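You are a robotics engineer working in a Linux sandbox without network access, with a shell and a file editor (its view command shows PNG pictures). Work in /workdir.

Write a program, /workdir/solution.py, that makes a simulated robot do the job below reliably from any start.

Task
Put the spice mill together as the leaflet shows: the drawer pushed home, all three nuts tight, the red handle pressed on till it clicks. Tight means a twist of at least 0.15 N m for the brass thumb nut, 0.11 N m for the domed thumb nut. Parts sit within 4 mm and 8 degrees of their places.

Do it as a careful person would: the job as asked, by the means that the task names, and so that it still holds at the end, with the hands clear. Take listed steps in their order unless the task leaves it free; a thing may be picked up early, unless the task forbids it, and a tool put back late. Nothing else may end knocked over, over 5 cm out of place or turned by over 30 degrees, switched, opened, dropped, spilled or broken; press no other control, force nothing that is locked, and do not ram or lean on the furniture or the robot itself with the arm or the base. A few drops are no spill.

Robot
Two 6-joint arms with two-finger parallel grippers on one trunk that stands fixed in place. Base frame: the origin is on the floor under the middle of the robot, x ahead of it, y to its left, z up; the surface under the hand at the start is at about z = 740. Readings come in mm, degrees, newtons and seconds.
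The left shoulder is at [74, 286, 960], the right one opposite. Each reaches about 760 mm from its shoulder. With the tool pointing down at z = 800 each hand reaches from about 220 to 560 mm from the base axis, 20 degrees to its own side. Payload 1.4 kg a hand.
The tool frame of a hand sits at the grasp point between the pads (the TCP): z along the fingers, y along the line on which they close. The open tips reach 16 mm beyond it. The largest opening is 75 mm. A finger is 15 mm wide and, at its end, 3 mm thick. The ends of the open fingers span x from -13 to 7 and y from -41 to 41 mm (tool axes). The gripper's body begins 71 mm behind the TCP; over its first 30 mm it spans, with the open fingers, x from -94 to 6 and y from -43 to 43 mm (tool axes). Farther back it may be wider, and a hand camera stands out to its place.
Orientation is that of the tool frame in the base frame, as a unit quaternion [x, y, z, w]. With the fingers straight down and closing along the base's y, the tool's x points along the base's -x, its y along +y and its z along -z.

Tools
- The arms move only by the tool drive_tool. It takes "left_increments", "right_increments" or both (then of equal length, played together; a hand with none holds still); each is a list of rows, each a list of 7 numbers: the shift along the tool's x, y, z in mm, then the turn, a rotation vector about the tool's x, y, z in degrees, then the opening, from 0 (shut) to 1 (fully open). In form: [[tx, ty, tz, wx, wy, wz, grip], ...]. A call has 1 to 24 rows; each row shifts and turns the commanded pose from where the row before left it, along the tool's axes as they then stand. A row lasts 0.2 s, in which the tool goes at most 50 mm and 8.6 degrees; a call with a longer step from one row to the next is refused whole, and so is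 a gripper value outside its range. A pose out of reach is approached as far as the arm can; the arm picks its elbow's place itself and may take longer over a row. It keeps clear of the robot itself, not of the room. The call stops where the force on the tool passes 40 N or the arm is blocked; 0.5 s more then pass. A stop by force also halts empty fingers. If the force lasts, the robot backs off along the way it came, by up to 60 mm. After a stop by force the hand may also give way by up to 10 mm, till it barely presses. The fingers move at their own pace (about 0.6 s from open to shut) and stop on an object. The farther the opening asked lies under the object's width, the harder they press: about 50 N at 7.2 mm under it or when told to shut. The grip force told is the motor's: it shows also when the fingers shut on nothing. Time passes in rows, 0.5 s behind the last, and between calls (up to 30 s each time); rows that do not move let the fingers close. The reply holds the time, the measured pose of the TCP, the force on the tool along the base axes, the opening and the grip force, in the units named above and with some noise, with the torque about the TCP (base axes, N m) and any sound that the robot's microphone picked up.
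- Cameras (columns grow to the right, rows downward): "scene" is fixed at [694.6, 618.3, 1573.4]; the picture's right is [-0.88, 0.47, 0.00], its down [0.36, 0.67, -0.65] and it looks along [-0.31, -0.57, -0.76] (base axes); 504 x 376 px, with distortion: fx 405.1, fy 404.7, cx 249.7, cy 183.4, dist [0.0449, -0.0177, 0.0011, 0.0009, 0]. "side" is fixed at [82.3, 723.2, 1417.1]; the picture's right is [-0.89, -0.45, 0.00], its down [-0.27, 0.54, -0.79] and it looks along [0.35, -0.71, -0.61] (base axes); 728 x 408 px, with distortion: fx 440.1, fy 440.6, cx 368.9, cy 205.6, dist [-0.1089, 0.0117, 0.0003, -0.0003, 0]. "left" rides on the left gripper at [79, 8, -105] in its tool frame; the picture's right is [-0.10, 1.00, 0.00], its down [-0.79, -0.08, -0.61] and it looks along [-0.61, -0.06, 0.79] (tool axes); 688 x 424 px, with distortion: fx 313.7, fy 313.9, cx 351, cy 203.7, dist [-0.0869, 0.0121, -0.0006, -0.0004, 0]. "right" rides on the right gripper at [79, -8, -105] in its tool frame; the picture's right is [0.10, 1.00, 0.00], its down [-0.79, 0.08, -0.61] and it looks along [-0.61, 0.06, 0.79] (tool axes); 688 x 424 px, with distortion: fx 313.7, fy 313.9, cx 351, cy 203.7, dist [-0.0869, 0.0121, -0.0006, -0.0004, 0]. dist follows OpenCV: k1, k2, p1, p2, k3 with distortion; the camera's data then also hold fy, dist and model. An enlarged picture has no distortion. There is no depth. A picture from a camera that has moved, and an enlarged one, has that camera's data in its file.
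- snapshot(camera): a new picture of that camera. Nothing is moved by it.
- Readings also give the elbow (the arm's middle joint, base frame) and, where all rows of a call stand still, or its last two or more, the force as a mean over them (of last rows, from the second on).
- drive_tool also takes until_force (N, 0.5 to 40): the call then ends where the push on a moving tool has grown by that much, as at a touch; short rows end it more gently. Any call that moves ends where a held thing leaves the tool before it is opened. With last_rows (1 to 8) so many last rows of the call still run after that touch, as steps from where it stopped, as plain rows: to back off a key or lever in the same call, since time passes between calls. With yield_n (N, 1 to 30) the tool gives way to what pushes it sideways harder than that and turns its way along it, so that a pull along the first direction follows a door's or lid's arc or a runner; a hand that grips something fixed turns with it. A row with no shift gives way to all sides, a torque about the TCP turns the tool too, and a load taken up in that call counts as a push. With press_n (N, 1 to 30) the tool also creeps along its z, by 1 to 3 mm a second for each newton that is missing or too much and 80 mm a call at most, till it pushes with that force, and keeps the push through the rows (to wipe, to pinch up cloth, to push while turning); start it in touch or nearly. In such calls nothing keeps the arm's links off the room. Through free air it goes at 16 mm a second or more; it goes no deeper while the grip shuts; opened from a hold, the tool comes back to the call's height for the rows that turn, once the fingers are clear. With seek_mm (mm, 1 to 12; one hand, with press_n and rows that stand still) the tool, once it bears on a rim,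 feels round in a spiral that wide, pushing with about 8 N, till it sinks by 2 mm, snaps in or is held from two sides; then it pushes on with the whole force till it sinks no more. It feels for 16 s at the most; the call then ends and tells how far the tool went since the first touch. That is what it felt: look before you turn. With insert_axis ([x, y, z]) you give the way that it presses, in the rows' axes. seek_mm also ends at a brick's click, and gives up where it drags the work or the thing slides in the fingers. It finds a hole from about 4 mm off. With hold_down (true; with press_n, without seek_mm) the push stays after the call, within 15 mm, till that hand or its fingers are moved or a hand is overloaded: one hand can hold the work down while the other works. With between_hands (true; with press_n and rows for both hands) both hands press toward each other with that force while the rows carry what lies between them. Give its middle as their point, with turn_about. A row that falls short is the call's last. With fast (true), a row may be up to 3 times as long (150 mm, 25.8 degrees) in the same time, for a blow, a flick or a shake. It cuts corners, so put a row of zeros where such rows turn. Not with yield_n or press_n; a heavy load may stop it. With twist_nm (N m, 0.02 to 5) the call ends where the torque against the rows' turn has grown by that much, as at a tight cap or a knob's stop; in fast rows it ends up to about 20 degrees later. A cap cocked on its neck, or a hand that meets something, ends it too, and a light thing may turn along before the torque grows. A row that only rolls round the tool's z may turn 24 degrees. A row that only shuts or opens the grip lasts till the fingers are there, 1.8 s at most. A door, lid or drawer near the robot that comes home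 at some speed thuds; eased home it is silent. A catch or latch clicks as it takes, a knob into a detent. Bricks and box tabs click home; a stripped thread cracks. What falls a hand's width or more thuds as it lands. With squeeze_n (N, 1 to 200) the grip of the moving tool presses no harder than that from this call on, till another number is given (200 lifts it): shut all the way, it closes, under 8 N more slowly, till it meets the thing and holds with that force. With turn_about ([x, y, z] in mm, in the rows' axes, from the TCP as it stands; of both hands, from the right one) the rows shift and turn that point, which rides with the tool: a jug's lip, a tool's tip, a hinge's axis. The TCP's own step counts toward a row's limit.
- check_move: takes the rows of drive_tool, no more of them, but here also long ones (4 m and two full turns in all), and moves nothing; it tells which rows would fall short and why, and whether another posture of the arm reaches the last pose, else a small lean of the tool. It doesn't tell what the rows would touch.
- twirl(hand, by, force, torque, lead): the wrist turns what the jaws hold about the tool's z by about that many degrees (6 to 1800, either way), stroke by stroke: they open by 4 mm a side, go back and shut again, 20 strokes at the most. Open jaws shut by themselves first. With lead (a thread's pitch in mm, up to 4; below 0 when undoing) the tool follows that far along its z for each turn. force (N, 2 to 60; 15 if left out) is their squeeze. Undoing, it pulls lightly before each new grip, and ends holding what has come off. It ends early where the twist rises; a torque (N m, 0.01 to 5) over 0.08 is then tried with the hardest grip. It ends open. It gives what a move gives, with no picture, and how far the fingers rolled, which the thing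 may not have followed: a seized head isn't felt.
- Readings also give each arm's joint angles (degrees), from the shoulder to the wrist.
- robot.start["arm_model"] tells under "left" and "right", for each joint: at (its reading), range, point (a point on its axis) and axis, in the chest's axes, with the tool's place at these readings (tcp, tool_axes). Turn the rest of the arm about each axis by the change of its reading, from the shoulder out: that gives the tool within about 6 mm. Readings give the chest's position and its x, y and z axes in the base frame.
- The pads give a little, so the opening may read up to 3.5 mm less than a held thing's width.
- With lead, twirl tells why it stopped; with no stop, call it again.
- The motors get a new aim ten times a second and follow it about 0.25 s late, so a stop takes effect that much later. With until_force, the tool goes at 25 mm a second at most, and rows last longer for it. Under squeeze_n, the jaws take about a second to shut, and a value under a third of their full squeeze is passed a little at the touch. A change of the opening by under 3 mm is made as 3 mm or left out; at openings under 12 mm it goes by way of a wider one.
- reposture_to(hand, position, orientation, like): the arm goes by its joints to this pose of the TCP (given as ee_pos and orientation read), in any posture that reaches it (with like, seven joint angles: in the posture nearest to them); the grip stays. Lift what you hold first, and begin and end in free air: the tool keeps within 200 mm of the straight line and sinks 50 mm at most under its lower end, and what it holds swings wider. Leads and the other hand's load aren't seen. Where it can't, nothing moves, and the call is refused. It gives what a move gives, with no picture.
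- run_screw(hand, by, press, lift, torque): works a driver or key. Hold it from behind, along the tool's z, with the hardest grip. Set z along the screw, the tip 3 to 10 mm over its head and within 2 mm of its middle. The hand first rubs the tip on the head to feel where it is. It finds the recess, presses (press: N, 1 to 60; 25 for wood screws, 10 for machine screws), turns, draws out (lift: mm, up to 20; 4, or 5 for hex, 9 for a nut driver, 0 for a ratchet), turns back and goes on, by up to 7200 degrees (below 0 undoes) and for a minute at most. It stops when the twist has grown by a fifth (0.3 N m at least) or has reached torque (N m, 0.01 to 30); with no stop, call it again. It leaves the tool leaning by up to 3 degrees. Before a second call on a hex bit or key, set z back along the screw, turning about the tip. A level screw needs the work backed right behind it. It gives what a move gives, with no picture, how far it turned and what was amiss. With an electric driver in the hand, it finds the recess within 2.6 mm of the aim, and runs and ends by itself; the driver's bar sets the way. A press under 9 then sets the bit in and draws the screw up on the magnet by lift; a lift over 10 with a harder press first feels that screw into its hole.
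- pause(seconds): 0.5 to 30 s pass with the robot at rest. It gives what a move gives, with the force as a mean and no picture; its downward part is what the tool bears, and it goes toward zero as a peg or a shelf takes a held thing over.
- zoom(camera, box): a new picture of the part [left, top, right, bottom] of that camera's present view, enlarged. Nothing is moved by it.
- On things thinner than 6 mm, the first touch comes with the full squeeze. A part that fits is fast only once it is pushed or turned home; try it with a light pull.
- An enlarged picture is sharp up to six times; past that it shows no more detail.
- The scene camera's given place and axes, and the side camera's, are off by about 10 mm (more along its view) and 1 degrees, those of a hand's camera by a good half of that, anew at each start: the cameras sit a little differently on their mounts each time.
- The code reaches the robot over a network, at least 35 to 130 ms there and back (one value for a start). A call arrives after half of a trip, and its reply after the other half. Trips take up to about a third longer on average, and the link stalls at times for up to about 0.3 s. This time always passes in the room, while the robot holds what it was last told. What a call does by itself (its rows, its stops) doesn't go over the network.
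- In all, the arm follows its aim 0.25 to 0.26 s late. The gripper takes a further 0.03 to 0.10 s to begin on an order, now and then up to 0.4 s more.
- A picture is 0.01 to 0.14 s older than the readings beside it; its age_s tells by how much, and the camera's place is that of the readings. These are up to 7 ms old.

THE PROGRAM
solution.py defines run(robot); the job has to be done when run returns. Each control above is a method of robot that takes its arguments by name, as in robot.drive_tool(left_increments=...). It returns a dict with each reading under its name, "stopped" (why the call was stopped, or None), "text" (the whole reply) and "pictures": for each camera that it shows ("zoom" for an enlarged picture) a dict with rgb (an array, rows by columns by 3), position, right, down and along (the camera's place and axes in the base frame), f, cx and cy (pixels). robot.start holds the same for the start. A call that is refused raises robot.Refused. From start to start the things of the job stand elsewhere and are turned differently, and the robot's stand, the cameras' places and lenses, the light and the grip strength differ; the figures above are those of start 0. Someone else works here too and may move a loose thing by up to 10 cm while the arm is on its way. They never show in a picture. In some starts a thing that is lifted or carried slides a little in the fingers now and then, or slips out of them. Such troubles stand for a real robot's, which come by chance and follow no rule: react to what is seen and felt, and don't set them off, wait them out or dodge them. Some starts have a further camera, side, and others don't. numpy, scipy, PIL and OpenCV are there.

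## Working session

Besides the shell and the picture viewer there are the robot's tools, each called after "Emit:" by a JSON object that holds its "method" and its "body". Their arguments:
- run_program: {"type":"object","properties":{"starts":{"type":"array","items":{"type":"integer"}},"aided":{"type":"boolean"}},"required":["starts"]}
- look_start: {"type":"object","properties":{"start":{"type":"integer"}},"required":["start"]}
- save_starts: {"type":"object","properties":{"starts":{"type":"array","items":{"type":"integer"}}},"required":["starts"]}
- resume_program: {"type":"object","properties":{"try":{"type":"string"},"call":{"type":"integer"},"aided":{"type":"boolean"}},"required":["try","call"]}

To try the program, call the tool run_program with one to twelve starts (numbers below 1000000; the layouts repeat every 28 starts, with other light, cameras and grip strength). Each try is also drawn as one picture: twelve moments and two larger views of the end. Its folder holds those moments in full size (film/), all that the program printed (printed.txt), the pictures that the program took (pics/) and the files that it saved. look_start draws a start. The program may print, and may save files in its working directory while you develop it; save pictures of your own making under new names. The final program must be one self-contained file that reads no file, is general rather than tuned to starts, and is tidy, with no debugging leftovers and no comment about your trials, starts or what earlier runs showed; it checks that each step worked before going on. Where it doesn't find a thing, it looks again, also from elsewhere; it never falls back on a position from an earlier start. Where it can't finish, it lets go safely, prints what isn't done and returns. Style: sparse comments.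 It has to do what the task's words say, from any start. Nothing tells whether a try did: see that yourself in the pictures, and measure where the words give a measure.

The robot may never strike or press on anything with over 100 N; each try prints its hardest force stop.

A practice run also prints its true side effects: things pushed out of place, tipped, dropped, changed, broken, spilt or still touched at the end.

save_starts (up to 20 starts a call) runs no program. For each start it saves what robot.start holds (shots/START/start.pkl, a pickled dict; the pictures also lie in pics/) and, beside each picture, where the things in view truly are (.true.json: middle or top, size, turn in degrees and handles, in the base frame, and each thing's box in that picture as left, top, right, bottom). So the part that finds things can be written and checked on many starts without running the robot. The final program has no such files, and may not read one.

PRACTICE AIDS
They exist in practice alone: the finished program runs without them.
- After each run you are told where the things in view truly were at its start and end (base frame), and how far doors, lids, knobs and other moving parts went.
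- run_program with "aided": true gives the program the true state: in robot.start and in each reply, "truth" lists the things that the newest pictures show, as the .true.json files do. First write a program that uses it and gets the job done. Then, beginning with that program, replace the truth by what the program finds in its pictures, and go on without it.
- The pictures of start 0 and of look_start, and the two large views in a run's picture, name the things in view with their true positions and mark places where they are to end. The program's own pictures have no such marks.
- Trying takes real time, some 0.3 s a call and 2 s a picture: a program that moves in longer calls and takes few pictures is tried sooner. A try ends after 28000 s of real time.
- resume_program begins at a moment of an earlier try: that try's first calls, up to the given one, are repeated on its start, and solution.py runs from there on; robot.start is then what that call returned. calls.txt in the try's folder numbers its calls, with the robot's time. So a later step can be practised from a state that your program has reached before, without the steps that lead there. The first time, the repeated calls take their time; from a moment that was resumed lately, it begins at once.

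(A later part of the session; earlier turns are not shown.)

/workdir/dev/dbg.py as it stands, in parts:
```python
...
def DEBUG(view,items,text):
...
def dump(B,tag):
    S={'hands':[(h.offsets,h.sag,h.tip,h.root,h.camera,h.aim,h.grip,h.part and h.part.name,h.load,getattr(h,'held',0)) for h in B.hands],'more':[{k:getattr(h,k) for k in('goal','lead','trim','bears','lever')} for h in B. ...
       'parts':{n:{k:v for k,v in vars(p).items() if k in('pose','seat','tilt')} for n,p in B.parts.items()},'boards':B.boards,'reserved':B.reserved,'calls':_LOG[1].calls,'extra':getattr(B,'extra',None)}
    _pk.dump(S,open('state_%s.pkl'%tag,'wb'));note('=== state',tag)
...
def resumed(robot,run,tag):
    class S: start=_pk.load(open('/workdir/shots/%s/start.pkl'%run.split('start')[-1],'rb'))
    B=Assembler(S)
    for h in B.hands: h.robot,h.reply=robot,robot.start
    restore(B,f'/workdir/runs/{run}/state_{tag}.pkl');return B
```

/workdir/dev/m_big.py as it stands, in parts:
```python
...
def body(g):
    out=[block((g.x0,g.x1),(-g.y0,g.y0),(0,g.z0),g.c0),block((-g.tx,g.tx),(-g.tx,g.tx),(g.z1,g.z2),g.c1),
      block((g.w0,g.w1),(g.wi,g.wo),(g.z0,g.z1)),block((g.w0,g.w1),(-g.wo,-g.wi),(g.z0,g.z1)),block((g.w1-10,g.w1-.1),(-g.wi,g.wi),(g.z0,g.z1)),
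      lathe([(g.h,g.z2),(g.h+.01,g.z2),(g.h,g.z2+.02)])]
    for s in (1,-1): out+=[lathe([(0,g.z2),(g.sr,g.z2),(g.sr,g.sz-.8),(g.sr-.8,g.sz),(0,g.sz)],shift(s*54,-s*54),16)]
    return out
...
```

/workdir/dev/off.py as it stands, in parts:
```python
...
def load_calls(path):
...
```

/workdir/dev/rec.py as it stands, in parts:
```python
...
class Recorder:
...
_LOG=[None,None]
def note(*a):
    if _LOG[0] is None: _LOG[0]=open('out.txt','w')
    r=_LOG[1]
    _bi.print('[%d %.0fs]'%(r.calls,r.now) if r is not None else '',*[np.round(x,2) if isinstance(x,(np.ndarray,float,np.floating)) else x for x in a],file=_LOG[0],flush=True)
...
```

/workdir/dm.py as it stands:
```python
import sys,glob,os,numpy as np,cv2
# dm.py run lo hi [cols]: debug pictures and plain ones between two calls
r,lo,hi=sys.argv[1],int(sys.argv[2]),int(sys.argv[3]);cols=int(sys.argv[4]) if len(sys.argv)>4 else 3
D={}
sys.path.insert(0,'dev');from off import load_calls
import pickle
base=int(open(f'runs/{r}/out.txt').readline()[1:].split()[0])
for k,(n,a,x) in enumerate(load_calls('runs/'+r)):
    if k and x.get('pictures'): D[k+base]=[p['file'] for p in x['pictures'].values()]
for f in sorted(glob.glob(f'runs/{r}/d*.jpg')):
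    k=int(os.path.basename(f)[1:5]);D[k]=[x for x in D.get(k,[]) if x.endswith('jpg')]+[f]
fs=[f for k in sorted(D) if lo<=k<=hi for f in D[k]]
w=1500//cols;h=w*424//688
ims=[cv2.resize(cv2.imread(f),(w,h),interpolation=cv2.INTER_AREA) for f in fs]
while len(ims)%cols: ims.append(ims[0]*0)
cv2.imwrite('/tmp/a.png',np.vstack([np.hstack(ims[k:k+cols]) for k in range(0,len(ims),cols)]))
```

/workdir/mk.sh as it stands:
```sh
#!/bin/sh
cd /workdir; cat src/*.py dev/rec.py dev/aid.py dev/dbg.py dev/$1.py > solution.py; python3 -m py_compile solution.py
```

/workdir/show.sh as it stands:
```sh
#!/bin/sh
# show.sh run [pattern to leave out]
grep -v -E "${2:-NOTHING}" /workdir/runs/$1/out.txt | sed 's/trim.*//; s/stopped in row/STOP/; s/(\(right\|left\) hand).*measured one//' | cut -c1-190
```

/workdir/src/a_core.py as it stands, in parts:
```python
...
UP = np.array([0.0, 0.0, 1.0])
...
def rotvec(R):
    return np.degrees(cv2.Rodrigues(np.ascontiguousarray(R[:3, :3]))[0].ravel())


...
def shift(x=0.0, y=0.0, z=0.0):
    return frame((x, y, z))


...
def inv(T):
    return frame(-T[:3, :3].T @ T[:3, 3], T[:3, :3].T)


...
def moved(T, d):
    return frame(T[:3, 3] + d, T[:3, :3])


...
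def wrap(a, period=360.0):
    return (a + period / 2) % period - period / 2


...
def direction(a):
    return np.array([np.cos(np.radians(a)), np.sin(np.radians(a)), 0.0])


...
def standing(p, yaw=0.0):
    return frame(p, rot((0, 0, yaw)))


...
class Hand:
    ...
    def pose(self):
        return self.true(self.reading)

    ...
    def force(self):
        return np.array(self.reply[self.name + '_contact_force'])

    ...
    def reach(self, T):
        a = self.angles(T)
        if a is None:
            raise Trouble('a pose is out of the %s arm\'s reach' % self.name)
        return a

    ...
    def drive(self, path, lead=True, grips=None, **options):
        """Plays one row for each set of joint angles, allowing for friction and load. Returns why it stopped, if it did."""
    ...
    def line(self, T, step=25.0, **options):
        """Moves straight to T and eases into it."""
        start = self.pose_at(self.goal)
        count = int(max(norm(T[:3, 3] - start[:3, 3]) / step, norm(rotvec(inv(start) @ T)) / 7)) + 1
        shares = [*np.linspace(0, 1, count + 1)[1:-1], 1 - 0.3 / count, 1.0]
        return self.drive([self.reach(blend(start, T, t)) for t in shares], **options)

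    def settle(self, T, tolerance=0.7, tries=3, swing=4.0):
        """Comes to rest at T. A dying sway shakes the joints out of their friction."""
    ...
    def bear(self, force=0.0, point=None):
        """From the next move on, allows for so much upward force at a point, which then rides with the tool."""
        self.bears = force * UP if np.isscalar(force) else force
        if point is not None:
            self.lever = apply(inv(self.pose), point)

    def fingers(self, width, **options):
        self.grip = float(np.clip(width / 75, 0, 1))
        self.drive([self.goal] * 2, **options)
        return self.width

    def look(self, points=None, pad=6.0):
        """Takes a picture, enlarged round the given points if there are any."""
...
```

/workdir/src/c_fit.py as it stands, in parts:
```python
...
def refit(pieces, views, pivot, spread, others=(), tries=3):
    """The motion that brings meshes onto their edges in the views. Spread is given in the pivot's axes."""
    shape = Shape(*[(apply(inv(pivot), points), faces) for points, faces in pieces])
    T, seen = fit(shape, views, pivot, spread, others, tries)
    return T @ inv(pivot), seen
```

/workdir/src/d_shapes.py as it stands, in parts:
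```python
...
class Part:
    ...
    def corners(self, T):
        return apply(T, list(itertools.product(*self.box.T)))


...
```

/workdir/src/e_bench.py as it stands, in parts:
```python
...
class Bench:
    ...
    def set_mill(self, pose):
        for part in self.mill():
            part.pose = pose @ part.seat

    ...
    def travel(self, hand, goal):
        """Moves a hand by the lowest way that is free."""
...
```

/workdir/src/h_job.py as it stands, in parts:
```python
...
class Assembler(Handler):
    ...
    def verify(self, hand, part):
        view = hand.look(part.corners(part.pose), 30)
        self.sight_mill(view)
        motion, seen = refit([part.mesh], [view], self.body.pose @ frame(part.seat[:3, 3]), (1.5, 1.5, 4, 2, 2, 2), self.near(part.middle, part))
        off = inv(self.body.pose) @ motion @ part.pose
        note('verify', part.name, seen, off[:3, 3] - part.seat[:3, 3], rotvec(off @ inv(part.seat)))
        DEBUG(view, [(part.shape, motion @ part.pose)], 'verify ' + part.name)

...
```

View /tmp/a.png

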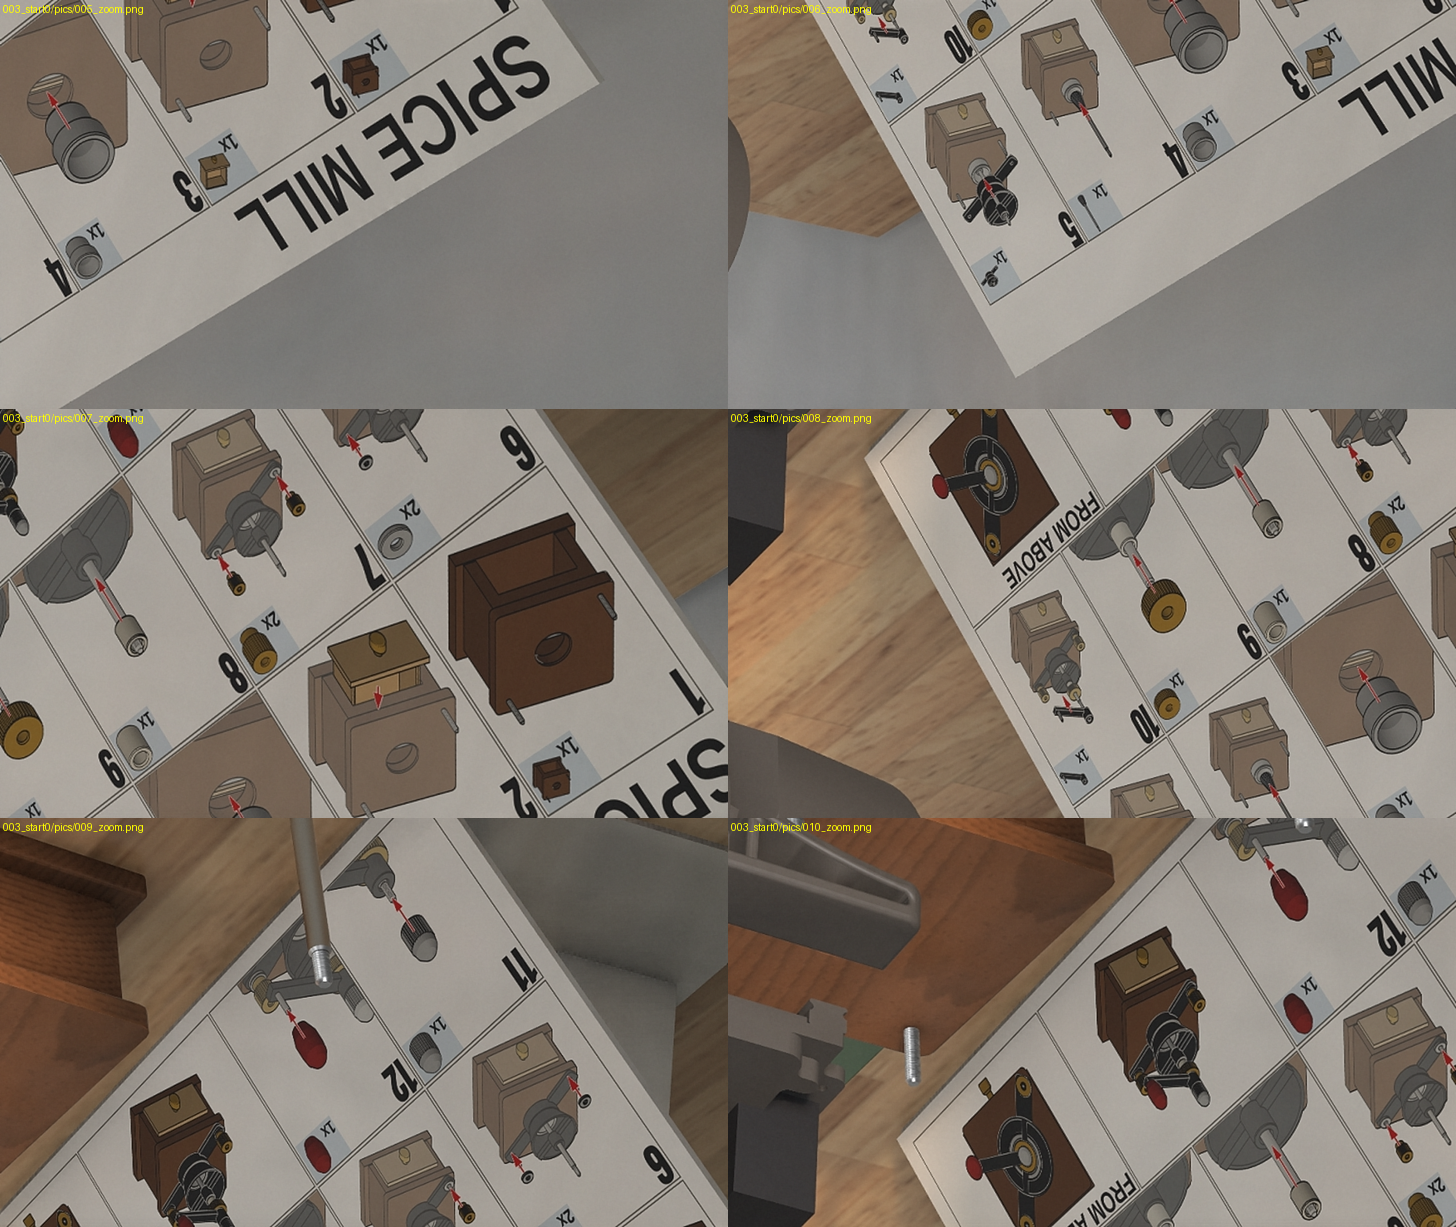

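```bash
cd /workdir; cat > dev/r2.py <<'E'
def run(robot):
    robot=_LOG[1]=Recorder(robot)
    B=resumed(robot,'020_start1','domeon');part=B.parts['domed nut'];seat=shift(z=165);hand=B.hands[1]
    try:
        grip = next(grip for grip in part.grips if grip.lean == 0)
        tool = lambda yaw: standing(B.body.pose[:3, :] @ seat[:, 3], yaw) @ grip.pose
        arc = lambda a, b, step: [hand.reach(tool(yaw)) for yaw in np.linspace(a, b, int(abs(a - b) / step) + 2)[1:]]
        hand.grip=33/75;B.travel(hand,moved(tool(100),25*UP));B.verify(hand,part);hand.line(tool(100),8)
        def tell():
            hand.look(part.corners(part.pose),60)
            note([(t['name'][:8],t['centre'][2], t['yaw']) for t in robot.truth if t['name'] in ('domed thumb nut','iron crank', 'wooden mill body', 'burr spindle','brass setting wheel')])
        tell()
        for F in (0,4,4,10,10,20,20):
            hand.fingers(0)
            for k in (.3,.6,1): hand.bear(F*k,part.middle);hand.drive([hand.reach(tool(100))]*2)
            st=hand.drive(arc(100,-50,8.2))
            note('F',F,st,(inv(tool(-50))@hand.pose)[:3,3],rotvec(inv(tool(-50))@hand.pose),hand.force,hand.reply['right_ft_torque'])
            for k in (.6,.3,0): hand.bear(F*k);hand.drive([hand.reach(tool(-50))]*2)
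            hand.fingers(33);hand.drive(arc(-50,100,19),fast=True);tell()
    except Exception:
        import traceback;note(traceback.format_exc())
E
./mk.sh r2
```

```text
(no output)
```

Emit:
{"method": "resume_program", "body": {"try": "020_start1", "call": 502, "aided": true}}

```text
start 1: the program ran to its end; ended at 1194 s after 81 calls; force stops 0; side effects: none; picture: runs/021_start1/film.png
truly, at the start (base frame, mm): wooden mill body middle [573.0, -106.0, 790.0], turned -94.0 degrees; mill drawer middle [420.0, -442.0, 771.0], turned -24.0 degrees; ring burr middle [512.0, 47.0, 764.0], turned -117.0 degrees; burr spindle middle [642.0, 88.0, 814.0], turned -89.0 degrees; iron hopper middle [554.0, 312.0, 775.0], turned 74.0 degrees; washer middle [431.0, 170.0, 759.0], turned -89.0 degrees; washer middle [430.0, 230.0, 759.0], turned -89.0 degrees; white spacer middle [629.0, -307.0, 756.0], turned -85.0 degrees; brass setting wheel middle [440.0, -185.0, 744.0], turned -118.0 degrees; iron crank middle [564.0, -357.0, 771.0], turned -90.0 degrees; brass thumb nut middle [596.0, 108.0, 760.0], turned -84.0 degrees; brass thumb nut middle [473.0, 128.0, 760.0], turned 96.0 degrees; domed thumb nut middle [376.0, -210.0, 751.0], turned 1.0 degrees; red crank handle middle [408.0, -327.0, 763.0], turned 44.0 degrees; green parts board middle [539.0, -405.0, 749.0], turned -90.0 degrees; cream parts board middle [541.0, 191.0, 760.0], turned -89.0 degrees
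truly, at the end (base frame, mm): wooden mill body middle [429.0, -161.0, 790.0], turned -90.0 degrees; mill drawer middle [402.0, -162.0, 773.0], turned -90.0 degrees; ring burr middle [428.0, -161.0, 814.0], turned -134.0 degrees; burr spindle middle [428.0, -162.0, 854.0], turned 92.0 degrees; iron hopper middle [429.0, -162.0, 841.0], turned -45.0 degrees; washer middle [374.0, -107.0, 821.0], turned -91.0 degrees; brass setting wheel middle [428.0, -162.0, 883.0], turned -131.0 degrees; iron crank middle [390.0, -142.0, 896.0], turned 152.0 degrees; brass thumb nut middle [374.0, -107.0, 833.0], turned -26.0 degrees; brass thumb nut middle [482.0, -215.0, 833.0], turned 47.0 degrees; domed thumb nut middle [428.0, -162.0, 918.0], turned 52.0 degrees; red crank handle middle [408.0, -327.0, 763.0], turned 44.0 degrees; green parts board middle [539.0, -405.0, 749.0], turned -90.0 degrees; cream parts board middle [540.0, 191.0, 760.0], turned -89.0 degrees; leaflet middle [839.0, -93.0, 873.0], turned -93.0 degrees
```

```bash
cd /workdir; ./show.sh $(ls runs | tail -1) 'load|\] mill'
```

```text
[504 1081s] verify domed nut 0.75 [-0.22 -0.47  0.73] [ 0.72  0.1  -0.03]
[506 1083s] [('wooden m', 790.0, -90.0), ('burr spi', 854.0, -120.0), ('brass se', 883.0, -120.0), ('iron cra', 896.0, -90.0), ('domed th', 921.0, 15.0)]
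[511 1092s] F 0 None [-1.19 -0.44  1.78] [ 0.05 -0.01 -0.41] [ 1.   0.6 -0.3] [-0.02, -0.1, 0.04]
[517 1099s] [('wooden m', 790.0, -90.0), ('burr spi', 854.0, 102.0), ('brass se', 883.0, -125.0), ('iron cra', 897.0, 163.0), ('domed th', 921.0, -133.0)]
[522 1108s] F 4 None [-0.66 -0.87  2.72] [ 0.09  0.35 -0.4 ] [-0.6  0.2  0.6] [-0.03, -0.01, 0.02]
[528 1114s] [('wooden m', 790.0, -90.0), ('burr spi', 854.0, 97.0), ('brass se', 883.0, -128.0), ('iron cra', 896.0, 157.0), ('domed th', 921.0, 77.0)]
[533 1124s] F 4 None [ 0.5  -0.95  2.02] [ 0.01 -0.14 -0.26] [3.5 2.  3.9] [-0.06, 0.05, 0.03]
[539 1130s] [('wooden m', 790.0, -90.0), ('burr spi', 854.0, 93.0), ('brass se', 883.0, -130.0), ('iron cra', 896.0, 153.0), ('domed th', 920.0, -72.0)]
[544 1140s] F 10 None [-0.43 -1.66  3.18] [ 0.11 -0.18 -0.31] [-1.2  0.8  9.1] [-0.06, 0.0, 0.06]
[550 1146s] [('wooden m', 790.0, -90.0), ('burr spi', 854.0, 93.0), ('brass se', 883.0, -130.0), ('iron cra', 896.0, 153.0), ('domed th', 920.0, 138.0)]
[555 1156s] F 10 None [ 0.07 -1.6   3.44] [ 0.1   0.09 -0.66] [2.1 1.2 9.9] [-0.11, 0.02, 0.03]
[561 1162s] [('wooden m', 790.0, -90.0), ('burr spi', 854.0, 92.0), ('brass se', 883.0, -130.0), ('iron cra', 896.0, 153.0), ('domed th', 919.0, -12.0)]
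[566 1172s] F 20 None [-0.45 -1.51  5.21] [ 0.41 -0.07 -0.31] [ 1.   0.9 18.3] [-0.12, 0.02, 0.03]
[572 1178s] [('wooden m', 790.0, -90.0), ('burr spi', 854.0, 92.0), ('brass se', 883.0, -131.0), ('iron cra', 896.0, 152.0), ('domed th', 919.0, -161.0)]
[577 1187s] F 20 None [ 0.49 -1.58  5.48] [ 0.62 -0.18 -0.53] [-1.1  0.  17.2] [-0.03, -0.01, 0.06]
[583 1194s] [('wooden m', 790.0, -90.0), ('burr spi', 854.0, 92.0), ('brass se', 883.0, -131.0), ('iron cra', 896.0, 152.0), ('domed th', 918.0, 52.0)]
```

```bash
cd /workdir; python3 - <<'E'
s=open('dev/r2.py').read()
a=s.index("        for F in (0,4");b=s.index("    except")
s=s[:a]+'''        for F in (10,)*11+(20,30,36):
            hand.fingers(0)
            for k in (.3,.6,1): hand.bear(F*k,part.middle);hand.drive([hand.reach(tool(120))]*2)
            L=[]
            for a,b in ((120,110),(110,10),(10,-100)) if F==10 else [(a,a-15) for a in range(120,0,-15)]:
                st=hand.drive(arc(a,b,8.2));L.append(rotvec(inv(tool(b))@hand.pose)[2])
            note('F',F,st,(inv(tool(b))@hand.pose)[:3,3],np.array(L),hand.force,hand.reply['right_ft_torque'])
            for k in (.6,.3,0): hand.bear(F*k);hand.drive([hand.reach(tool(b))]*2)
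            hand.fingers(33);hand.drive(arc(b,120,19),fast=True);tell()
        dump(B,'dome')
'''+s[b:]
s=s.replace('tool(100)','tool(120)').replace("seat=shift(z=165)","seat=shift(z=166)")
open('dev/r2.py','w').write(s)
E
./mk.sh r2
```

```text
(no output)
```

Emit:
{"method": "resume_program", "body": {"try": "020_start1", "call": 502, "aided": true}}

```text
start 1: the program ran to its end; ended at 1361 s after 201 calls; force stops 0; side effects: none; picture: runs/022_start1/film.png
truly, at the start (base frame, mm): wooden mill body middle [573.0, -106.0, 790.0], turned -94.0 degrees; mill drawer middle [420.0, -442.0, 771.0], turned -24.0 degrees; ring burr middle [512.0, 47.0, 764.0], turned -117.0 degrees; burr spindle middle [642.0, 88.0, 814.0], turned -89.0 degrees; iron hopper middle [554.0, 312.0, 775.0], turned 74.0 degrees; washer middle [431.0, 170.0, 759.0], turned -89.0 degrees; washer middle [430.0, 230.0, 759.0], turned -89.0 degrees; white spacer middle [629.0, -307.0, 756.0], turned -85.0 degrees; brass setting wheel middle [440.0, -185.0, 744.0], turned -118.0 degrees; iron crank middle [564.0, -357.0, 771.0], turned -90.0 degrees; brass thumb nut middle [596.0, 108.0, 760.0], turned -84.0 degrees; brass thumb nut middle [473.0, 128.0, 760.0], turned 96.0 degrees; domed thumb nut middle [376.0, -210.0, 751.0], turned 1.0 degrees; red crank handle middle [408.0, -327.0, 763.0], turned 44.0 degrees; green parts board middle [539.0, -405.0, 749.0], turned -90.0 degrees; cream parts board middle [541.0, 191.0, 760.0], turned -89.0 degrees
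truly, at the end (base frame, mm): wooden mill body middle [428.0, -162.0, 790.0], turned -90.0 degrees; mill drawer middle [401.0, -162.0, 773.0], turned -90.0 degrees; ring burr middle [427.0, -162.0, 814.0], turned -135.0 degrees; burr spindle middle [427.0, -162.0, 854.0], turned -26.0 degrees; iron hopper middle [428.0, -162.0, 841.0], turned -45.0 degrees; brass setting wheel middle [427.0, -163.0, 883.0], turned 139.0 degrees; iron crank middle [398.0, -131.0, 897.0], turned 132.0 degrees; brass thumb nut middle [373.0, -107.0, 833.0], turned -26.0 degrees; brass thumb nut middle [481.0, -216.0, 833.0], turned 46.0 degrees; domed thumb nut middle [427.0, -163.0, 915.0], turned 117.0 degrees; red crank handle middle [408.0, -327.0, 763.0], turned 44.0 degrees; green parts board middle [539.0, -405.0, 749.0], turned -90.0 degrees; cream parts board middle [540.0, 191.0, 760.0], turned -89.0 degrees; leaflet middle [839.0, -93.0, 873.0], turned -93.0 degrees
```

```bash
cd /workdir; ./show.sh $(ls runs | tail -1) 'load|\] mill'
```

```text
[504 1082s] verify domed nut 0.84 [-0.15 -0.54  1.21] [0.83 0.45 0.03]
[506 1084s] [('wooden m', 790.0, -90.0), ('burr spi', 854.0, -120.0), ('brass se', 883.0, -120.0), ('iron cra', 896.0, -90.0), ('domed th', 921.0, 15.0)]
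[513 1096s] F 10 None [-0.95 -1.82  3.9 ] [-0.37 -0.38 -0.43] [1.3 1.8 9.1] [-0.06, 0.08, 0.03]
[519 1104s] [('wooden m', 790.0, -90.0), ('burr spi', 854.0, -121.0), ('brass se', 883.0, -121.0), ('iron cra', 896.0, -91.0), ('domed th', 920.0, 156.0)]
[526 1116s] F 10 None [-0.09 -2.03  3.9 ] [-0.63 -0.14 -0.59] [1.8 0.2 9.3] [-0.05, 0.03, 0.01]
[532 1124s] [('wooden m', 790.0, -90.0), ('burr spi', 854.0, -121.0), ('brass se', 883.0, -121.0), ('iron cra', 896.0, -91.0), ('domed th', 920.0, -64.0)]
[539 1136s] F 10 None [-0.72 -1.75  4.2 ] [-0.72 -0.5  -0.42] [ 1.1  0.6 10.2] [-0.03, 0.0, 0.06]
[545 1143s] [('wooden m', 790.0, -90.0), ('burr spi', 854.0, -123.0), ('brass se', 883.0, -122.0), ('iron cra', 896.0, -93.0), ('domed th', 919.0, 76.0)]
[552 1156s] F 10 None [-0.32 -1.09  5.27] [-0.78 -0.25 -0.67] [0.6 1.5 9.3] [0.0, -0.04, 0.04]
[558 1163s] [('wooden m', 790.0, -90.0), ('burr spi', 854.0, -124.0), ('brass se', 883.0, -123.0), ('iron cra', 896.0, -94.0), ('domed th', 919.0, -144.0)]
[565 1175s] F 10 None [-0.96 -2.02  4.88] [-0.52 -0.14 -0.42] [0.6 0.3 8.4] [-0.07, -0.02, 0.03]
[571 1183s] [('wooden m', 790.0, -90.0), ('burr spi', 854.0, -125.0), ('brass se', 883.0, -124.0), ('iron cra', 896.0, -95.0), ('domed th', 918.0, -4.0)]
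[578 1195s] F 10 None [ 0.12 -1.87  5.91] [-0.63 -0.14 -0.75] [1.8 1.  9.5] [-0.06, 0.05, 0.08]
[584 1203s] [('wooden m', 790.0, -90.0), ('burr spi', 854.0, -126.0), ('brass se', 883.0, -124.0), ('iron cra', 896.0, -95.0), ('domed th', 917.0, 136.0)]
[591 1215s] F 10 None [-0.61 -2.17  6.58] [-0.37 -0.26 -0.67] [1.2 0.6 9.4] [-0.07, 0.03, 0.05]
[597 1223s] [('wooden m', 790.0, -90.0), ('burr spi', 854.0, -126.0), ('brass se', 883.0, -124.0), ('iron cra', 896.0, -96.0), ('domed th', 917.0, -84.0)]
[604 1235s] F 10 None [-0.35 -1.79  6.34] [-0.22 -0.38 -0.67] [-0.4  0.2  9.1] [-0.05, 0.01, 0.03]
[610 1242s] [('wooden m', 790.0, -90.0), ('burr spi', 854.0, -127.0), ('brass se', 883.0, -124.0), ('iron cra', 896.0, -97.0), ('domed th', 916.0, 56.0)]
[617 1255s] F 10 None [-1.02 -2.2   7.22] [-0.37 -0.5  -0.43] [0.7 0.5 8.3] [-0.08, -0.01, 0.05]
[623 1263s] [('wooden m', 790.0, -90.0), ('burr spi', 854.0, -128.0), ('brass se', 883.0, -125.0), ('iron cra', 896.0, -98.0), ('domed th', 916.0, -164.0)]
[630 1275s] F 10 None [-1.64 -1.72  7.1 ] [-0.37 -0.5  -0.52] [1.4 0.7 8.2] [-0.03, 0.0, 0.01]
[636 1282s] [('wooden m', 790.0, -90.0), ('burr spi', 854.0, -179.0), ('brass se', 883.0, -131.0), ('iron cra', 897.0, -109.0), ('domed th', 915.0, -23.0)]
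[643 1295s] F 10 None [-1.05 -2.21  7.12] [-0.79 -0.62 -0.68] [ 0.3 -0.2 10.5] [-0.05, 0.03, 0.1]
[649 1302s] [('wooden m', 790.0, -90.0), ('burr spi', 854.0, -37.0), ('brass se', 883.0, -137.0), ('iron cra', 897.0, -117.0), ('domed th', 915.0, 118.0)]
[661 1315s] F 20 None [-0.65 -1.15  8.82] [-0.97 -0.8  -1.2  -0.78 -1.05 -1.12 -0.95 -1.17] [ 0.5  0.4 14.9] [0.02, 0.07, 0.05]
[667 1322s] [('wooden m', 790.0, -90.0), ('burr spi', 854.0, -151.0), ('brass se', 883.0, -144.0), ('iron cra', 897.0, -125.0), ('domed th', 915.0, -3.0)]
[679 1335s] F 30 None [ 0.61 -1.64 12.86] [-0.7  -0.79 -1.11 -1.45 -1.29 -1.47 -1.28 -1.29] [ 2.   0.6 26.4] [-0.01, 0.23, 0.13]
[685 1341s] [('wooden m', 790.0, -90.0), ('burr spi', 854.0, 95.0), ('brass se', 883.0, -159.0), ('iron cra', 897.0, -159.0), ('domed th', 915.0, -123.0)]
[697 1354s] F 36 None [ 1.15 -1.61 16.39] [-0.95 -1.02 -1.18 -1.12 -1.39 -1.32 -1.27 -1.28] [ 1.8  0.3 28.2] [0.16, 0.22, 0.14]
[703 1361s] [('wooden m', 790.0, -90.0), ('burr spi', 854.0, -26.0), ('brass se', 883.0, 139.0), ('iron cra', 897.0, 132.0), ('domed th', 915.0, 117.0)]
[703 1361s] === state dome
```

```bash
cd /workdir; cat > dev/r2.py <<'E'
def run(robot):
    robot=_LOG[1]=Recorder(robot)
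    B=resumed(robot,'022_start1','dome');part=B.parts['domed nut'];seat=shift(z=165);hand=B.hands[1]
    try:
        part.seat=shift(z=163.3);B.set_mill(B.body.pose)
        grip = next(grip for grip in part.grips if grip.lean == 0)
        tool = lambda yaw: standing(B.body.pose[:3, :] @ seat[:, 3], yaw) @ grip.pose
        def tell():
            B.verify(hand,part)
            T={t['name'][:6]:t for t in robot.truth}
            note('rel',wrap(T['domed ']['yaw']-T['burr s']['yaw']),[(n,t['centre'], t['yaw']) for n,t in T.items() if n in ('iron c', 'wooden')])
        hand.line(tool(60),fast=True);tell()
        for F,S in ((15,0),(15,3),(15,-3),(15,5),(20,6),(20,-6),(25,8),(25,-8)):
            hand.line(tool(60));hand.fingers(0)
            f=lambda y,k=1:k*(F*UP+S*direction(y))
            for k in (.3,.6,1): hand.bear(f(60,k),part.middle);hand.drive([hand.reach(tool(60))]*2)
            L=[];Q=[]
            for y in range(52,-13,-8):
                hand.bear(f(y));st=hand.drive([hand.reach(tool(y))]*3);L.append(rotvec(inv(tool(y))@hand.pose)[2]);Q.append(hand.reply['right_ft_torque'][2])
            note('F',F,S,st,(inv(tool(y))@hand.pose)[:3,3],np.array(L),np.array(Q),hand.force@hand.pose[:3,:3])
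            for k in (.6,.3,0): hand.bear(f(y,k));hand.drive([hand.reach(tool(y))]*2)
            hand.fingers(33);hand.line(tool(60),fast=True);tell()
    except Exception:
        import traceback;note(traceback.format_exc())
E
./mk.sh r2
```

```text
(no output)
```

Emit:
{"method": "resume_program", "body": {"try": "022_start1", "call": 703, "aided": true}}

```text
start 1: the program ran to its end; ended at 1563 s after 162 calls; force stops 0; side effects: none; picture: runs/023_start1/film.png
truly, at the start (base frame, mm): wooden mill body middle [573.0, -106.0, 790.0], turned -94.0 degrees; mill drawer middle [420.0, -442.0, 771.0], turned -24.0 degrees; ring burr middle [512.0, 47.0, 764.0], turned -117.0 degrees; burr spindle middle [642.0, 88.0, 814.0], turned -89.0 degrees; iron hopper middle [554.0, 312.0, 775.0], turned 74.0 degrees; washer middle [431.0, 170.0, 759.0], turned -89.0 degrees; washer middle [430.0, 230.0, 759.0], turned -89.0 degrees; white spacer middle [629.0, -307.0, 756.0], turned -85.0 degrees; brass setting wheel middle [440.0, -185.0, 744.0], turned -118.0 degrees; iron crank middle [564.0, -357.0, 771.0], turned -90.0 degrees; brass thumb nut middle [596.0, 108.0, 760.0], turned -84.0 degrees; brass thumb nut middle [473.0, 128.0, 760.0], turned 96.0 degrees; domed thumb nut middle [376.0, -210.0, 751.0], turned 1.0 degrees; red crank handle middle [408.0, -327.0, 763.0], turned 44.0 degrees; green parts board middle [539.0, -405.0, 749.0], turned -90.0 degrees; cream parts board middle [541.0, 191.0, 760.0], turned -89.0 degrees
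truly, at the end (base frame, mm): wooden mill body middle [426.0, -162.0, 790.0], turned -90.0 degrees; mill drawer middle [399.0, -162.0, 773.0], turned -90.0 degrees; ring burr middle [425.0, -162.0, 814.0], turned -135.0 degrees; burr spindle middle [426.0, -162.0, 854.0], turned 161.0 degrees; iron hopper middle [426.0, -162.0, 841.0], turned -46.0 degrees; washer middle [371.0, -106.0, 821.0], turned -91.0 degrees; washer middle [479.0, -216.0, 821.0], turned -91.0 degrees; brass setting wheel middle [427.0, -162.0, 883.0], turned 153.0 degrees; iron crank middle [466.0, -180.0, 896.0], turned -24.0 degrees; brass thumb nut middle [371.0, -107.0, 833.0], turned -26.0 degrees; brass thumb nut middle [478.0, -216.0, 833.0], turned 46.0 degrees; domed thumb nut middle [428.0, -163.0, 915.0], turned -56.0 degrees; red crank handle middle [408.0, -327.0, 763.0], turned 44.0 degrees; green parts board middle [539.0, -405.0, 749.0], turned -90.0 degrees; cream parts board middle [540.0, 191.0, 760.0], turned -89.0 degrees; leaflet middle [839.0, -93.0, 873.0], turned -93.0 degrees
```

```bash
cd /workdir; grep -v -E 'load|\] mill|verify' runs/$(ls runs | tail -1)/out.txt | cut -c1-220
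```

```text
[705 1364s] rel 143.0 [('wooden', [428.0, -162.0, 790.0], -90.0), ('iron c', [398.0, -131.0, 897.0], 132.0)]
[719 1381s] F 15 0 None [ 0.08 -0.45  6.93] [-0.76 -0.76 -0.69 -1.05 -0.51 -0.93 -0.72 -0.69 -1.  ] [0.05 0.03 0.03 0.1  0.06 0.03 0.07 0.03 0.06] [  1.73   1.15 -13.2 ]
[725 1389s] rel 142.0 [('wooden', [428.0, -162.0, 790.0], -90.0), ('iron c', [444.0, -123.0, 897.0], 67.0)]
[739 1406s] F 15 3 None [ 3.45 -0.42  7.58] [-0.6  -0.25 -0.54 -0.56 -0.61 -1.03 -0.71 -0.67 -0.64] [-0.01  0.    0.03  0.03  0.01  0.06  0.06  0.03  0.  ] [ -2.79   0.17 -12.05]
[745 1413s] rel 143.0 [('wooden', [427.0, -162.0, 790.0], -90.0), ('iron c', [469.0, -153.0, 897.0], 13.0)]
[759 1431s] F 15 -3 None [-3.06 -1.8   8.71] [-0.85 -1.01 -0.7  -0.69 -0.76 -1.05 -0.73 -0.81 -0.9 ] [0.04 0.08 0.04 0.04 0.04 0.02 0.04 0.05 0.04] [  1.1   -0.34 -13.9 ]
[765 1438s] rel 142.0 [('wooden', [427.0, -162.0, 790.0], -90.0), ('iron c', [451.0, -198.0, 897.0], -57.0)]
[779 1455s] F 15 5 None [ 4.17 -0.05  7.25] [-0.35 -0.65 -0.79 -0.93 -0.6  -1.03 -0.82 -0.9  -1.1 ] [0.06 0.04 0.08 0.03 0.05 0.09 0.08 0.05 0.05] [ -4.09   0.22 -12.98]
[785 1463s] rel 142.0 [('wooden', [427.0, -162.0, 790.0], -90.0), ('iron c', [403.0, -198.0, 897.0], -124.0)]
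[799 1480s] F 20 6 None [ 4.96 -0.18  8.96] [-0.51 -1.02 -0.8  -1.04 -0.72 -1.03 -1.05 -0.78 -0.98] [0.08 0.09 0.05 0.06 0.07 0.06 0.1  0.06 0.08] [ -5.55   0.09 -17.84]
[805 1487s] rel 143.0 [('wooden', [426.0, -162.0, 790.0], -90.0), ('iron c', [384.0, -151.0, 897.0], 164.0)]
[819 1505s] F 20 -6 None [-4.92 -2.91 10.22] [-1.01 -1.33 -0.85 -1.09 -0.89 -0.73 -0.75 -0.84 -0.81] [0.06 0.03 0.07 0.07 0.06 0.04 0.04 0.03 0.04] [  3.17  -1.08 -15.93]
[825 1512s] rel 142.0 [('wooden', [426.0, -162.0, 790.0], -90.0), ('iron c', [423.0, -119.0, 897.0], 95.0)]
[839 1529s] F 25 8 None [ 8.11 -0.58 10.77] [-0.61 -1.13 -0.79 -0.78 -1.33 -1.25 -0.92 -1.22 -1.32] [0.06 0.06 0.04 0.12 0.11 0.11 0.08 0.06 0.09] [ -6.59   0.12 -22.16]
[845 1537s] rel 143.0 [('wooden', [426.0, -162.0, 790.0], -90.0), ('iron c', [455.0, -132.0, 897.0], 45.0)]
[859 1555s] F 25 -8 None [-4.55 -3.38 12.11] [-0.75 -0.91 -1.06 -0.94 -1.13 -0.94 -0.86 -0.6  -0.69] [0.   0.09 0.02 0.08 0.06 0.07 0.07 0.09 0.11] [  4.02   0.22 -22.47]
[865 1563s] rel 143.0 [('wooden', [426.0, -162.0, 790.0], -90.0), ('iron c', [466.0, -180.0, 896.0], -24.0)]
```

```bash
cd /workdir/dev; cat > y3.py <<'E'
from v import *
for run in sys.argv[1:]:
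  for k,(n,a,r) in enumerate(load_calls('/workdir/runs/'+run)):
    if n=='zoom':
        T={t['name'][:7]:t for t in r['truth']}
        g=lambda n,f='yaw':T[n][f] if n in T else np.nan
        s=g('burr sp')
        print(run[:3],k,'spindle',s,'nut',wrap(g('domed t')-s),'crank',wrap(g('iron cr')-s),'wheel',wrap(g('brass s')-s),'spacer',g('white s'),g('iron cr','tilt'),g('iron cr','foot_top_z'),g('domed t','foot_top_z'),g('burr sp','foot_top_z'))
E
python3 y3.py 022_start1 023_start1 | tail -16
```

```text
022 108 spindle -127.0 nut -177.0 crank 30.0 wheel 3.0 spacer nan 4 [880.0, 912.0] [905.0, 928.0] [792.0, 916.0]
022 121 spindle -128.0 nut -36.0 crank 30.0 wheel 3.0 spacer nan 4 [880.0, 912.0] [904.0, 927.0] [792.0, 916.0]
022 134 spindle -179.0 nut 156.0 crank 70.0 wheel 48.0 spacer nan 3 [881.0, 912.0] [903.0, 927.0] [792.0, 916.0]
022 147 spindle -37.0 nut 155.0 crank -80.0 wheel -100.0 spacer nan 3 [882.0, 912.0] [903.0, 927.0] [792.0, 916.0]
022 165 spindle -151.0 nut 148.0 crank 26.0 wheel 7.0 spacer nan 3 [883.0, 912.0] [903.0, 927.0] [792.0, 916.0]
022 183 spindle 95.0 nut 142.0 crank 106.0 wheel 106.0 spacer nan 2 [883.0, 912.0] [903.0, 927.0] [792.0, 916.0]
022 201 spindle -26.0 nut 143.0 crank 158.0 wheel 165.0 spacer nan 2 [883.0, 912.0] [903.0, 927.0] [792.0, 916.0]
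023 2 spindle -26.0 nut 143.0 crank 158.0 wheel 165.0 spacer nan 2 [883.0, 912.0] [903.0, 927.0] [792.0, 916.0]
023 22 spindle -98.0 nut 142.0 crank 165.0 wheel -134.0 spacer nan 3 [883.0, 912.0] [903.0, 927.0] [792.0, 916.0]
023 42 spindle -168.0 nut 143.0 crank -179.0 wheel -118.0 spacer nan 3 [882.0, 912.0] [903.0, 927.0] [792.0, 917.0]
023 62 spindle 123.0 nut 142.0 crank -180.0 wheel -64.0 spacer nan 3 [882.0, 912.0] [903.0, 927.0] [792.0, 917.0]
023 82 spindle 50.0 nut 142.0 crank -174.0 wheel -24.0 spacer nan 3 [882.0, 912.0] [903.0, 927.0] [792.0, 916.0]
023 102 spindle -17.0 nut 143.0 crank -179.0 wheel -22.0 spacer nan 2 [883.0, 912.0] [903.0, 927.0] [792.0, 916.0]
023 122 spindle -79.0 nut 142.0 crank 174.0 wheel -20.0 spacer nan 3 [883.0, 912.0] [903.0, 927.0] [792.0, 916.0]
023 142 spindle -138.0 nut 143.0 crank -177.0 wheel -8.0 spacer nan 3 [882.0, 912.0] [904.0, 927.0] [792.0, 917.0]
023 162 spindle 161.0 nut 143.0 crank 175.0 wheel -8.0 spacer nan 4 [880.0, 912.0] [903.0, 927.0] [792.0, 917.0]
```

```bash
cd /workdir; cat > dev/r2.py <<'E'
def run(robot):
    robot=_LOG[1]=Recorder(robot)
    B=resumed(robot,'022_start1','dome');part=B.parts['domed nut'];hand=B.hands[1];_LOG[1].calls=649
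    try:
        part.seat=shift(z=163.3);B.set_mill(B.body.pose);hand.bear(0)
        grip = next(grip for grip in part.grips if grip.lean == 0)
        seat=shift(z=168)
        tool = lambda yaw: standing(B.body.pose[:3, :] @ seat[:, 3], yaw) @ grip.pose
        def tell(text):
            v=hand.look(part.corners(part.pose),12)
            m,seen=refit([part.mesh],[v],part.pose,(2,2,5,2,2,.1))
            DEBUG(v,[(part.shape,m@part.pose)],text)
            T={t['name'][:6]:t for t in robot.truth}
            note(text,'in hand',(inv(v.tool)@m@part.pose)[:3,3],seen,'rel',wrap(T['domed ']['yaw']-T['burr s']['yaw']),[(n,t['yaw']) for n,t in T.items() if n in ('iron c','burr s','brass s')],hand.width)
        for F in (20,28,34,39,43):
            hand.line(tool(60),fast=True);hand.settle(tool(60));hand.fingers(0);tell('shut')
            for k in (.3,.6,.8,1): hand.bear(F*k,part.middle);hand.drive([hand.reach(tool(60))]*2)
            tell('pressed')
            L=[];Q=[]
            for y in range(52,11,-8):
                st=hand.drive([hand.reach(tool(y))]*3);L.append(rotvec(inv(tool(y))@hand.pose)[2]);Q.append(hand.reply['right_ft_torque'][2])
            note('F',F,st,(inv(tool(y))@hand.pose)[:3,3],np.array(L),np.array(Q),hand.force@hand.pose[:3,:3])
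            tell('turned')
            if st: break
            for k in (.6,.3,0): hand.bear(F*k);hand.drive([hand.reach(tool(y))]*2)
            hand.fingers(33)
    except Exception:
        import traceback;note(traceback.format_exc())
E
./mk.sh r2
```

```text
(no output)
```

Emit:
{"method": "resume_program", "body": {"try": "022_start1", "call": 649, "aided": true}}

```text
start 1: the program ran to its end; ended at 1432 s after 106 calls; force stops 0; side effects: none; picture: runs/024_start1/film.png
truly, at the start (base frame, mm): wooden mill body middle [573.0, -106.0, 790.0], turned -94.0 degrees; mill drawer middle [420.0, -442.0, 771.0], turned -24.0 degrees; ring burr middle [512.0, 47.0, 764.0], turned -117.0 degrees; burr spindle middle [642.0, 88.0, 814.0], turned -89.0 degrees; iron hopper middle [554.0, 312.0, 775.0], turned 74.0 degrees; washer middle [431.0, 170.0, 759.0], turned -89.0 degrees; washer middle [430.0, 230.0, 759.0], turned -89.0 degrees; white spacer middle [629.0, -307.0, 756.0], turned -85.0 degrees; brass setting wheel middle [440.0, -185.0, 744.0], turned -118.0 degrees; iron crank middle [564.0, -357.0, 771.0], turned -90.0 degrees; brass thumb nut middle [596.0, 108.0, 760.0], turned -84.0 degrees; brass thumb nut middle [473.0, 128.0, 760.0], turned 96.0 degrees; domed thumb nut middle [376.0, -210.0, 751.0], turned 1.0 degrees; red crank handle middle [408.0, -327.0, 763.0], turned 44.0 degrees; green parts board middle [539.0, -405.0, 749.0], turned -90.0 degrees; cream parts board middle [541.0, 191.0, 760.0], turned -89.0 degrees
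truly, at the end (base frame, mm): wooden mill body middle [428.0, -162.0, 790.0], turned -90.0 degrees; mill drawer middle [400.0, -162.0, 773.0], turned -90.0 degrees; ring burr middle [426.0, -162.0, 814.0], turned -135.0 degrees; burr spindle middle [427.0, -162.0, 854.0], turned 124.0 degrees; iron hopper middle [427.0, -162.0, 841.0], turned -45.0 degrees; washer middle [481.0, -216.0, 821.0], turned -91.0 degrees; brass setting wheel middle [427.0, -162.0, 883.0], turned 141.0 degrees; iron crank middle [389.0, -143.0, 897.0], turned 154.0 degrees; brass thumb nut middle [373.0, -108.0, 833.0], turned -26.0 degrees; brass thumb nut middle [480.0, -216.0, 833.0], turned 47.0 degrees; domed thumb nut middle [427.0, -162.0, 915.0], turned -90.0 degrees; red crank handle middle [408.0, -327.0, 763.0], turned 44.0 degrees; green parts board middle [539.0, -405.0, 749.0], turned -90.0 degrees; cream parts board middle [540.0, 191.0, 760.0], turned -89.0 degrees; leaflet middle [839.0, -93.0, 873.0], turned -93.0 degrees
```

```bash
cd /workdir; R=$(ls runs | tail -1); grep -v -E 'load|\] mill|verify' runs/$R/out.txt | cut -c1-220; python3 dm.py $R 0 2000 5
```

```text
[655 1314s] shut in hand [-0.41 -0.07 22.61] 0.69 rel 155.0 [('burr s', -37.0), ('iron c', -117.0)] 20.8
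[660 1319s] pressed in hand [-0.16 -0.17 21.98] 0.7 rel 155.0 [('burr s', -37.0), ('iron c', -116.0)] 20.8
[666 1326s] F 20 None [-0.3  -0.92  5.69] [-1.   -1.02 -1.16 -1.05 -1.24 -1.27] [0.06 0.04 0.09 0.04 0.03 0.08] [ -0.48  -0.15 -17.91]
[667 1326s] turned in hand [-0.08  0.13 21.87] 0.67 rel 149.0 [('burr s', -78.0), ('iron c', -120.0)] 20.8
[676 1340s] shut in hand [ 0.42 -0.02 24.69] 0.69 rel 148.0 [('burr s', -79.0), ('iron c', -120.0)] 20.5
[681 1344s] pressed in hand [ 0.56 -0.08 24.31] 0.71 rel 148.0 [('burr s', -79.0), ('iron c', -120.0)] 20.5
[687 1352s] F 28 None [ 0.24 -1.13  7.82] [-0.86 -1.18 -1.31 -1.31 -1.22 -1.28] [0.05 0.11 0.11 0.09 0.06 0.11] [ -0.99  -0.38 -24.52]
[688 1352s] turned in hand [ 0.44  0.2  21.86] 0.71 rel 145.0 [('burr s', -114.0), ('iron c', -123.0)] 20.2
[696 1362s] shut in hand [ 1.17  0.06 23.87] 0.69 rel 146.0 [('burr s', -116.0), ('iron c', -124.0)] 20.8
[701 1367s] pressed in hand [ 1.35 -0.14 23.24] 0.71 rel 146.0 [('burr s', -116.0), ('iron c', -124.0)] 20.8
[707 1374s] F 34 None [ 0.22 -1.34 15.01] [-0.6  -0.03 -1.05 -1.29 -1.2  -1.15] [ 0.05 -0.03  0.09  0.06  0.08  0.1 ] [ -0.43   0.08 -27.93]
[708 1374s] turned in hand [ 0.55  0.   16.05] 0.67 rel 145.0 [('burr s', -145.0), ('iron c', -134.0)] 20.2
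[718 1390s] shut in hand [ 0.69 -0.02 23.91] 0.66 rel 146.0 [('burr s', -147.0), ('iron c', -135.0)] 20.8
[723 1395s] pressed in hand [ 0.74 -0.2  18.73] 0.69 rel 145.0 [('burr s', -147.0), ('iron c', -135.0)] 20.8
[729 1402s] F 39 None [ 1.04 -0.79 19.83] [-1.1  -1.52 -1.15 -1.4  -1.67 -1.49] [0.09 0.08 0.07 0.1  0.14 0.11] [ -0.12  -0.61 -30.93]
[730 1402s] turned in hand [ 0.37 -0.05 15.4 ] 0.71 rel 145.0 [('burr s', 171.0), ('iron c', -178.0)] 20.8
[739 1416s] shut in hand [ 0.62 -0.08 23.6 ] 0.67 rel 145.0 [('burr s', 170.0), ('iron c', -180.0)] 20.2
[744 1420s] pressed in hand [ 0.81 -0.57 15.34] 0.65 rel 146.0 [('burr s', 171.0), ('iron c', -179.0)] 20.2
[750 1428s] F 43 None [ 1.02 -0.42 20.6 ] [-1.   -1.26 -1.41 -1.41 -1.45 -1.61] [0.1  0.11 0.12 0.12 0.1  0.09] [ -0.26  -0.61 -34.04]
[751 1428s] turned in hand [ 0.54  0.09 15.23] 0.67 rel 145.0 [('burr s', 126.0), ('iron c', 155.0)] 20.2
```

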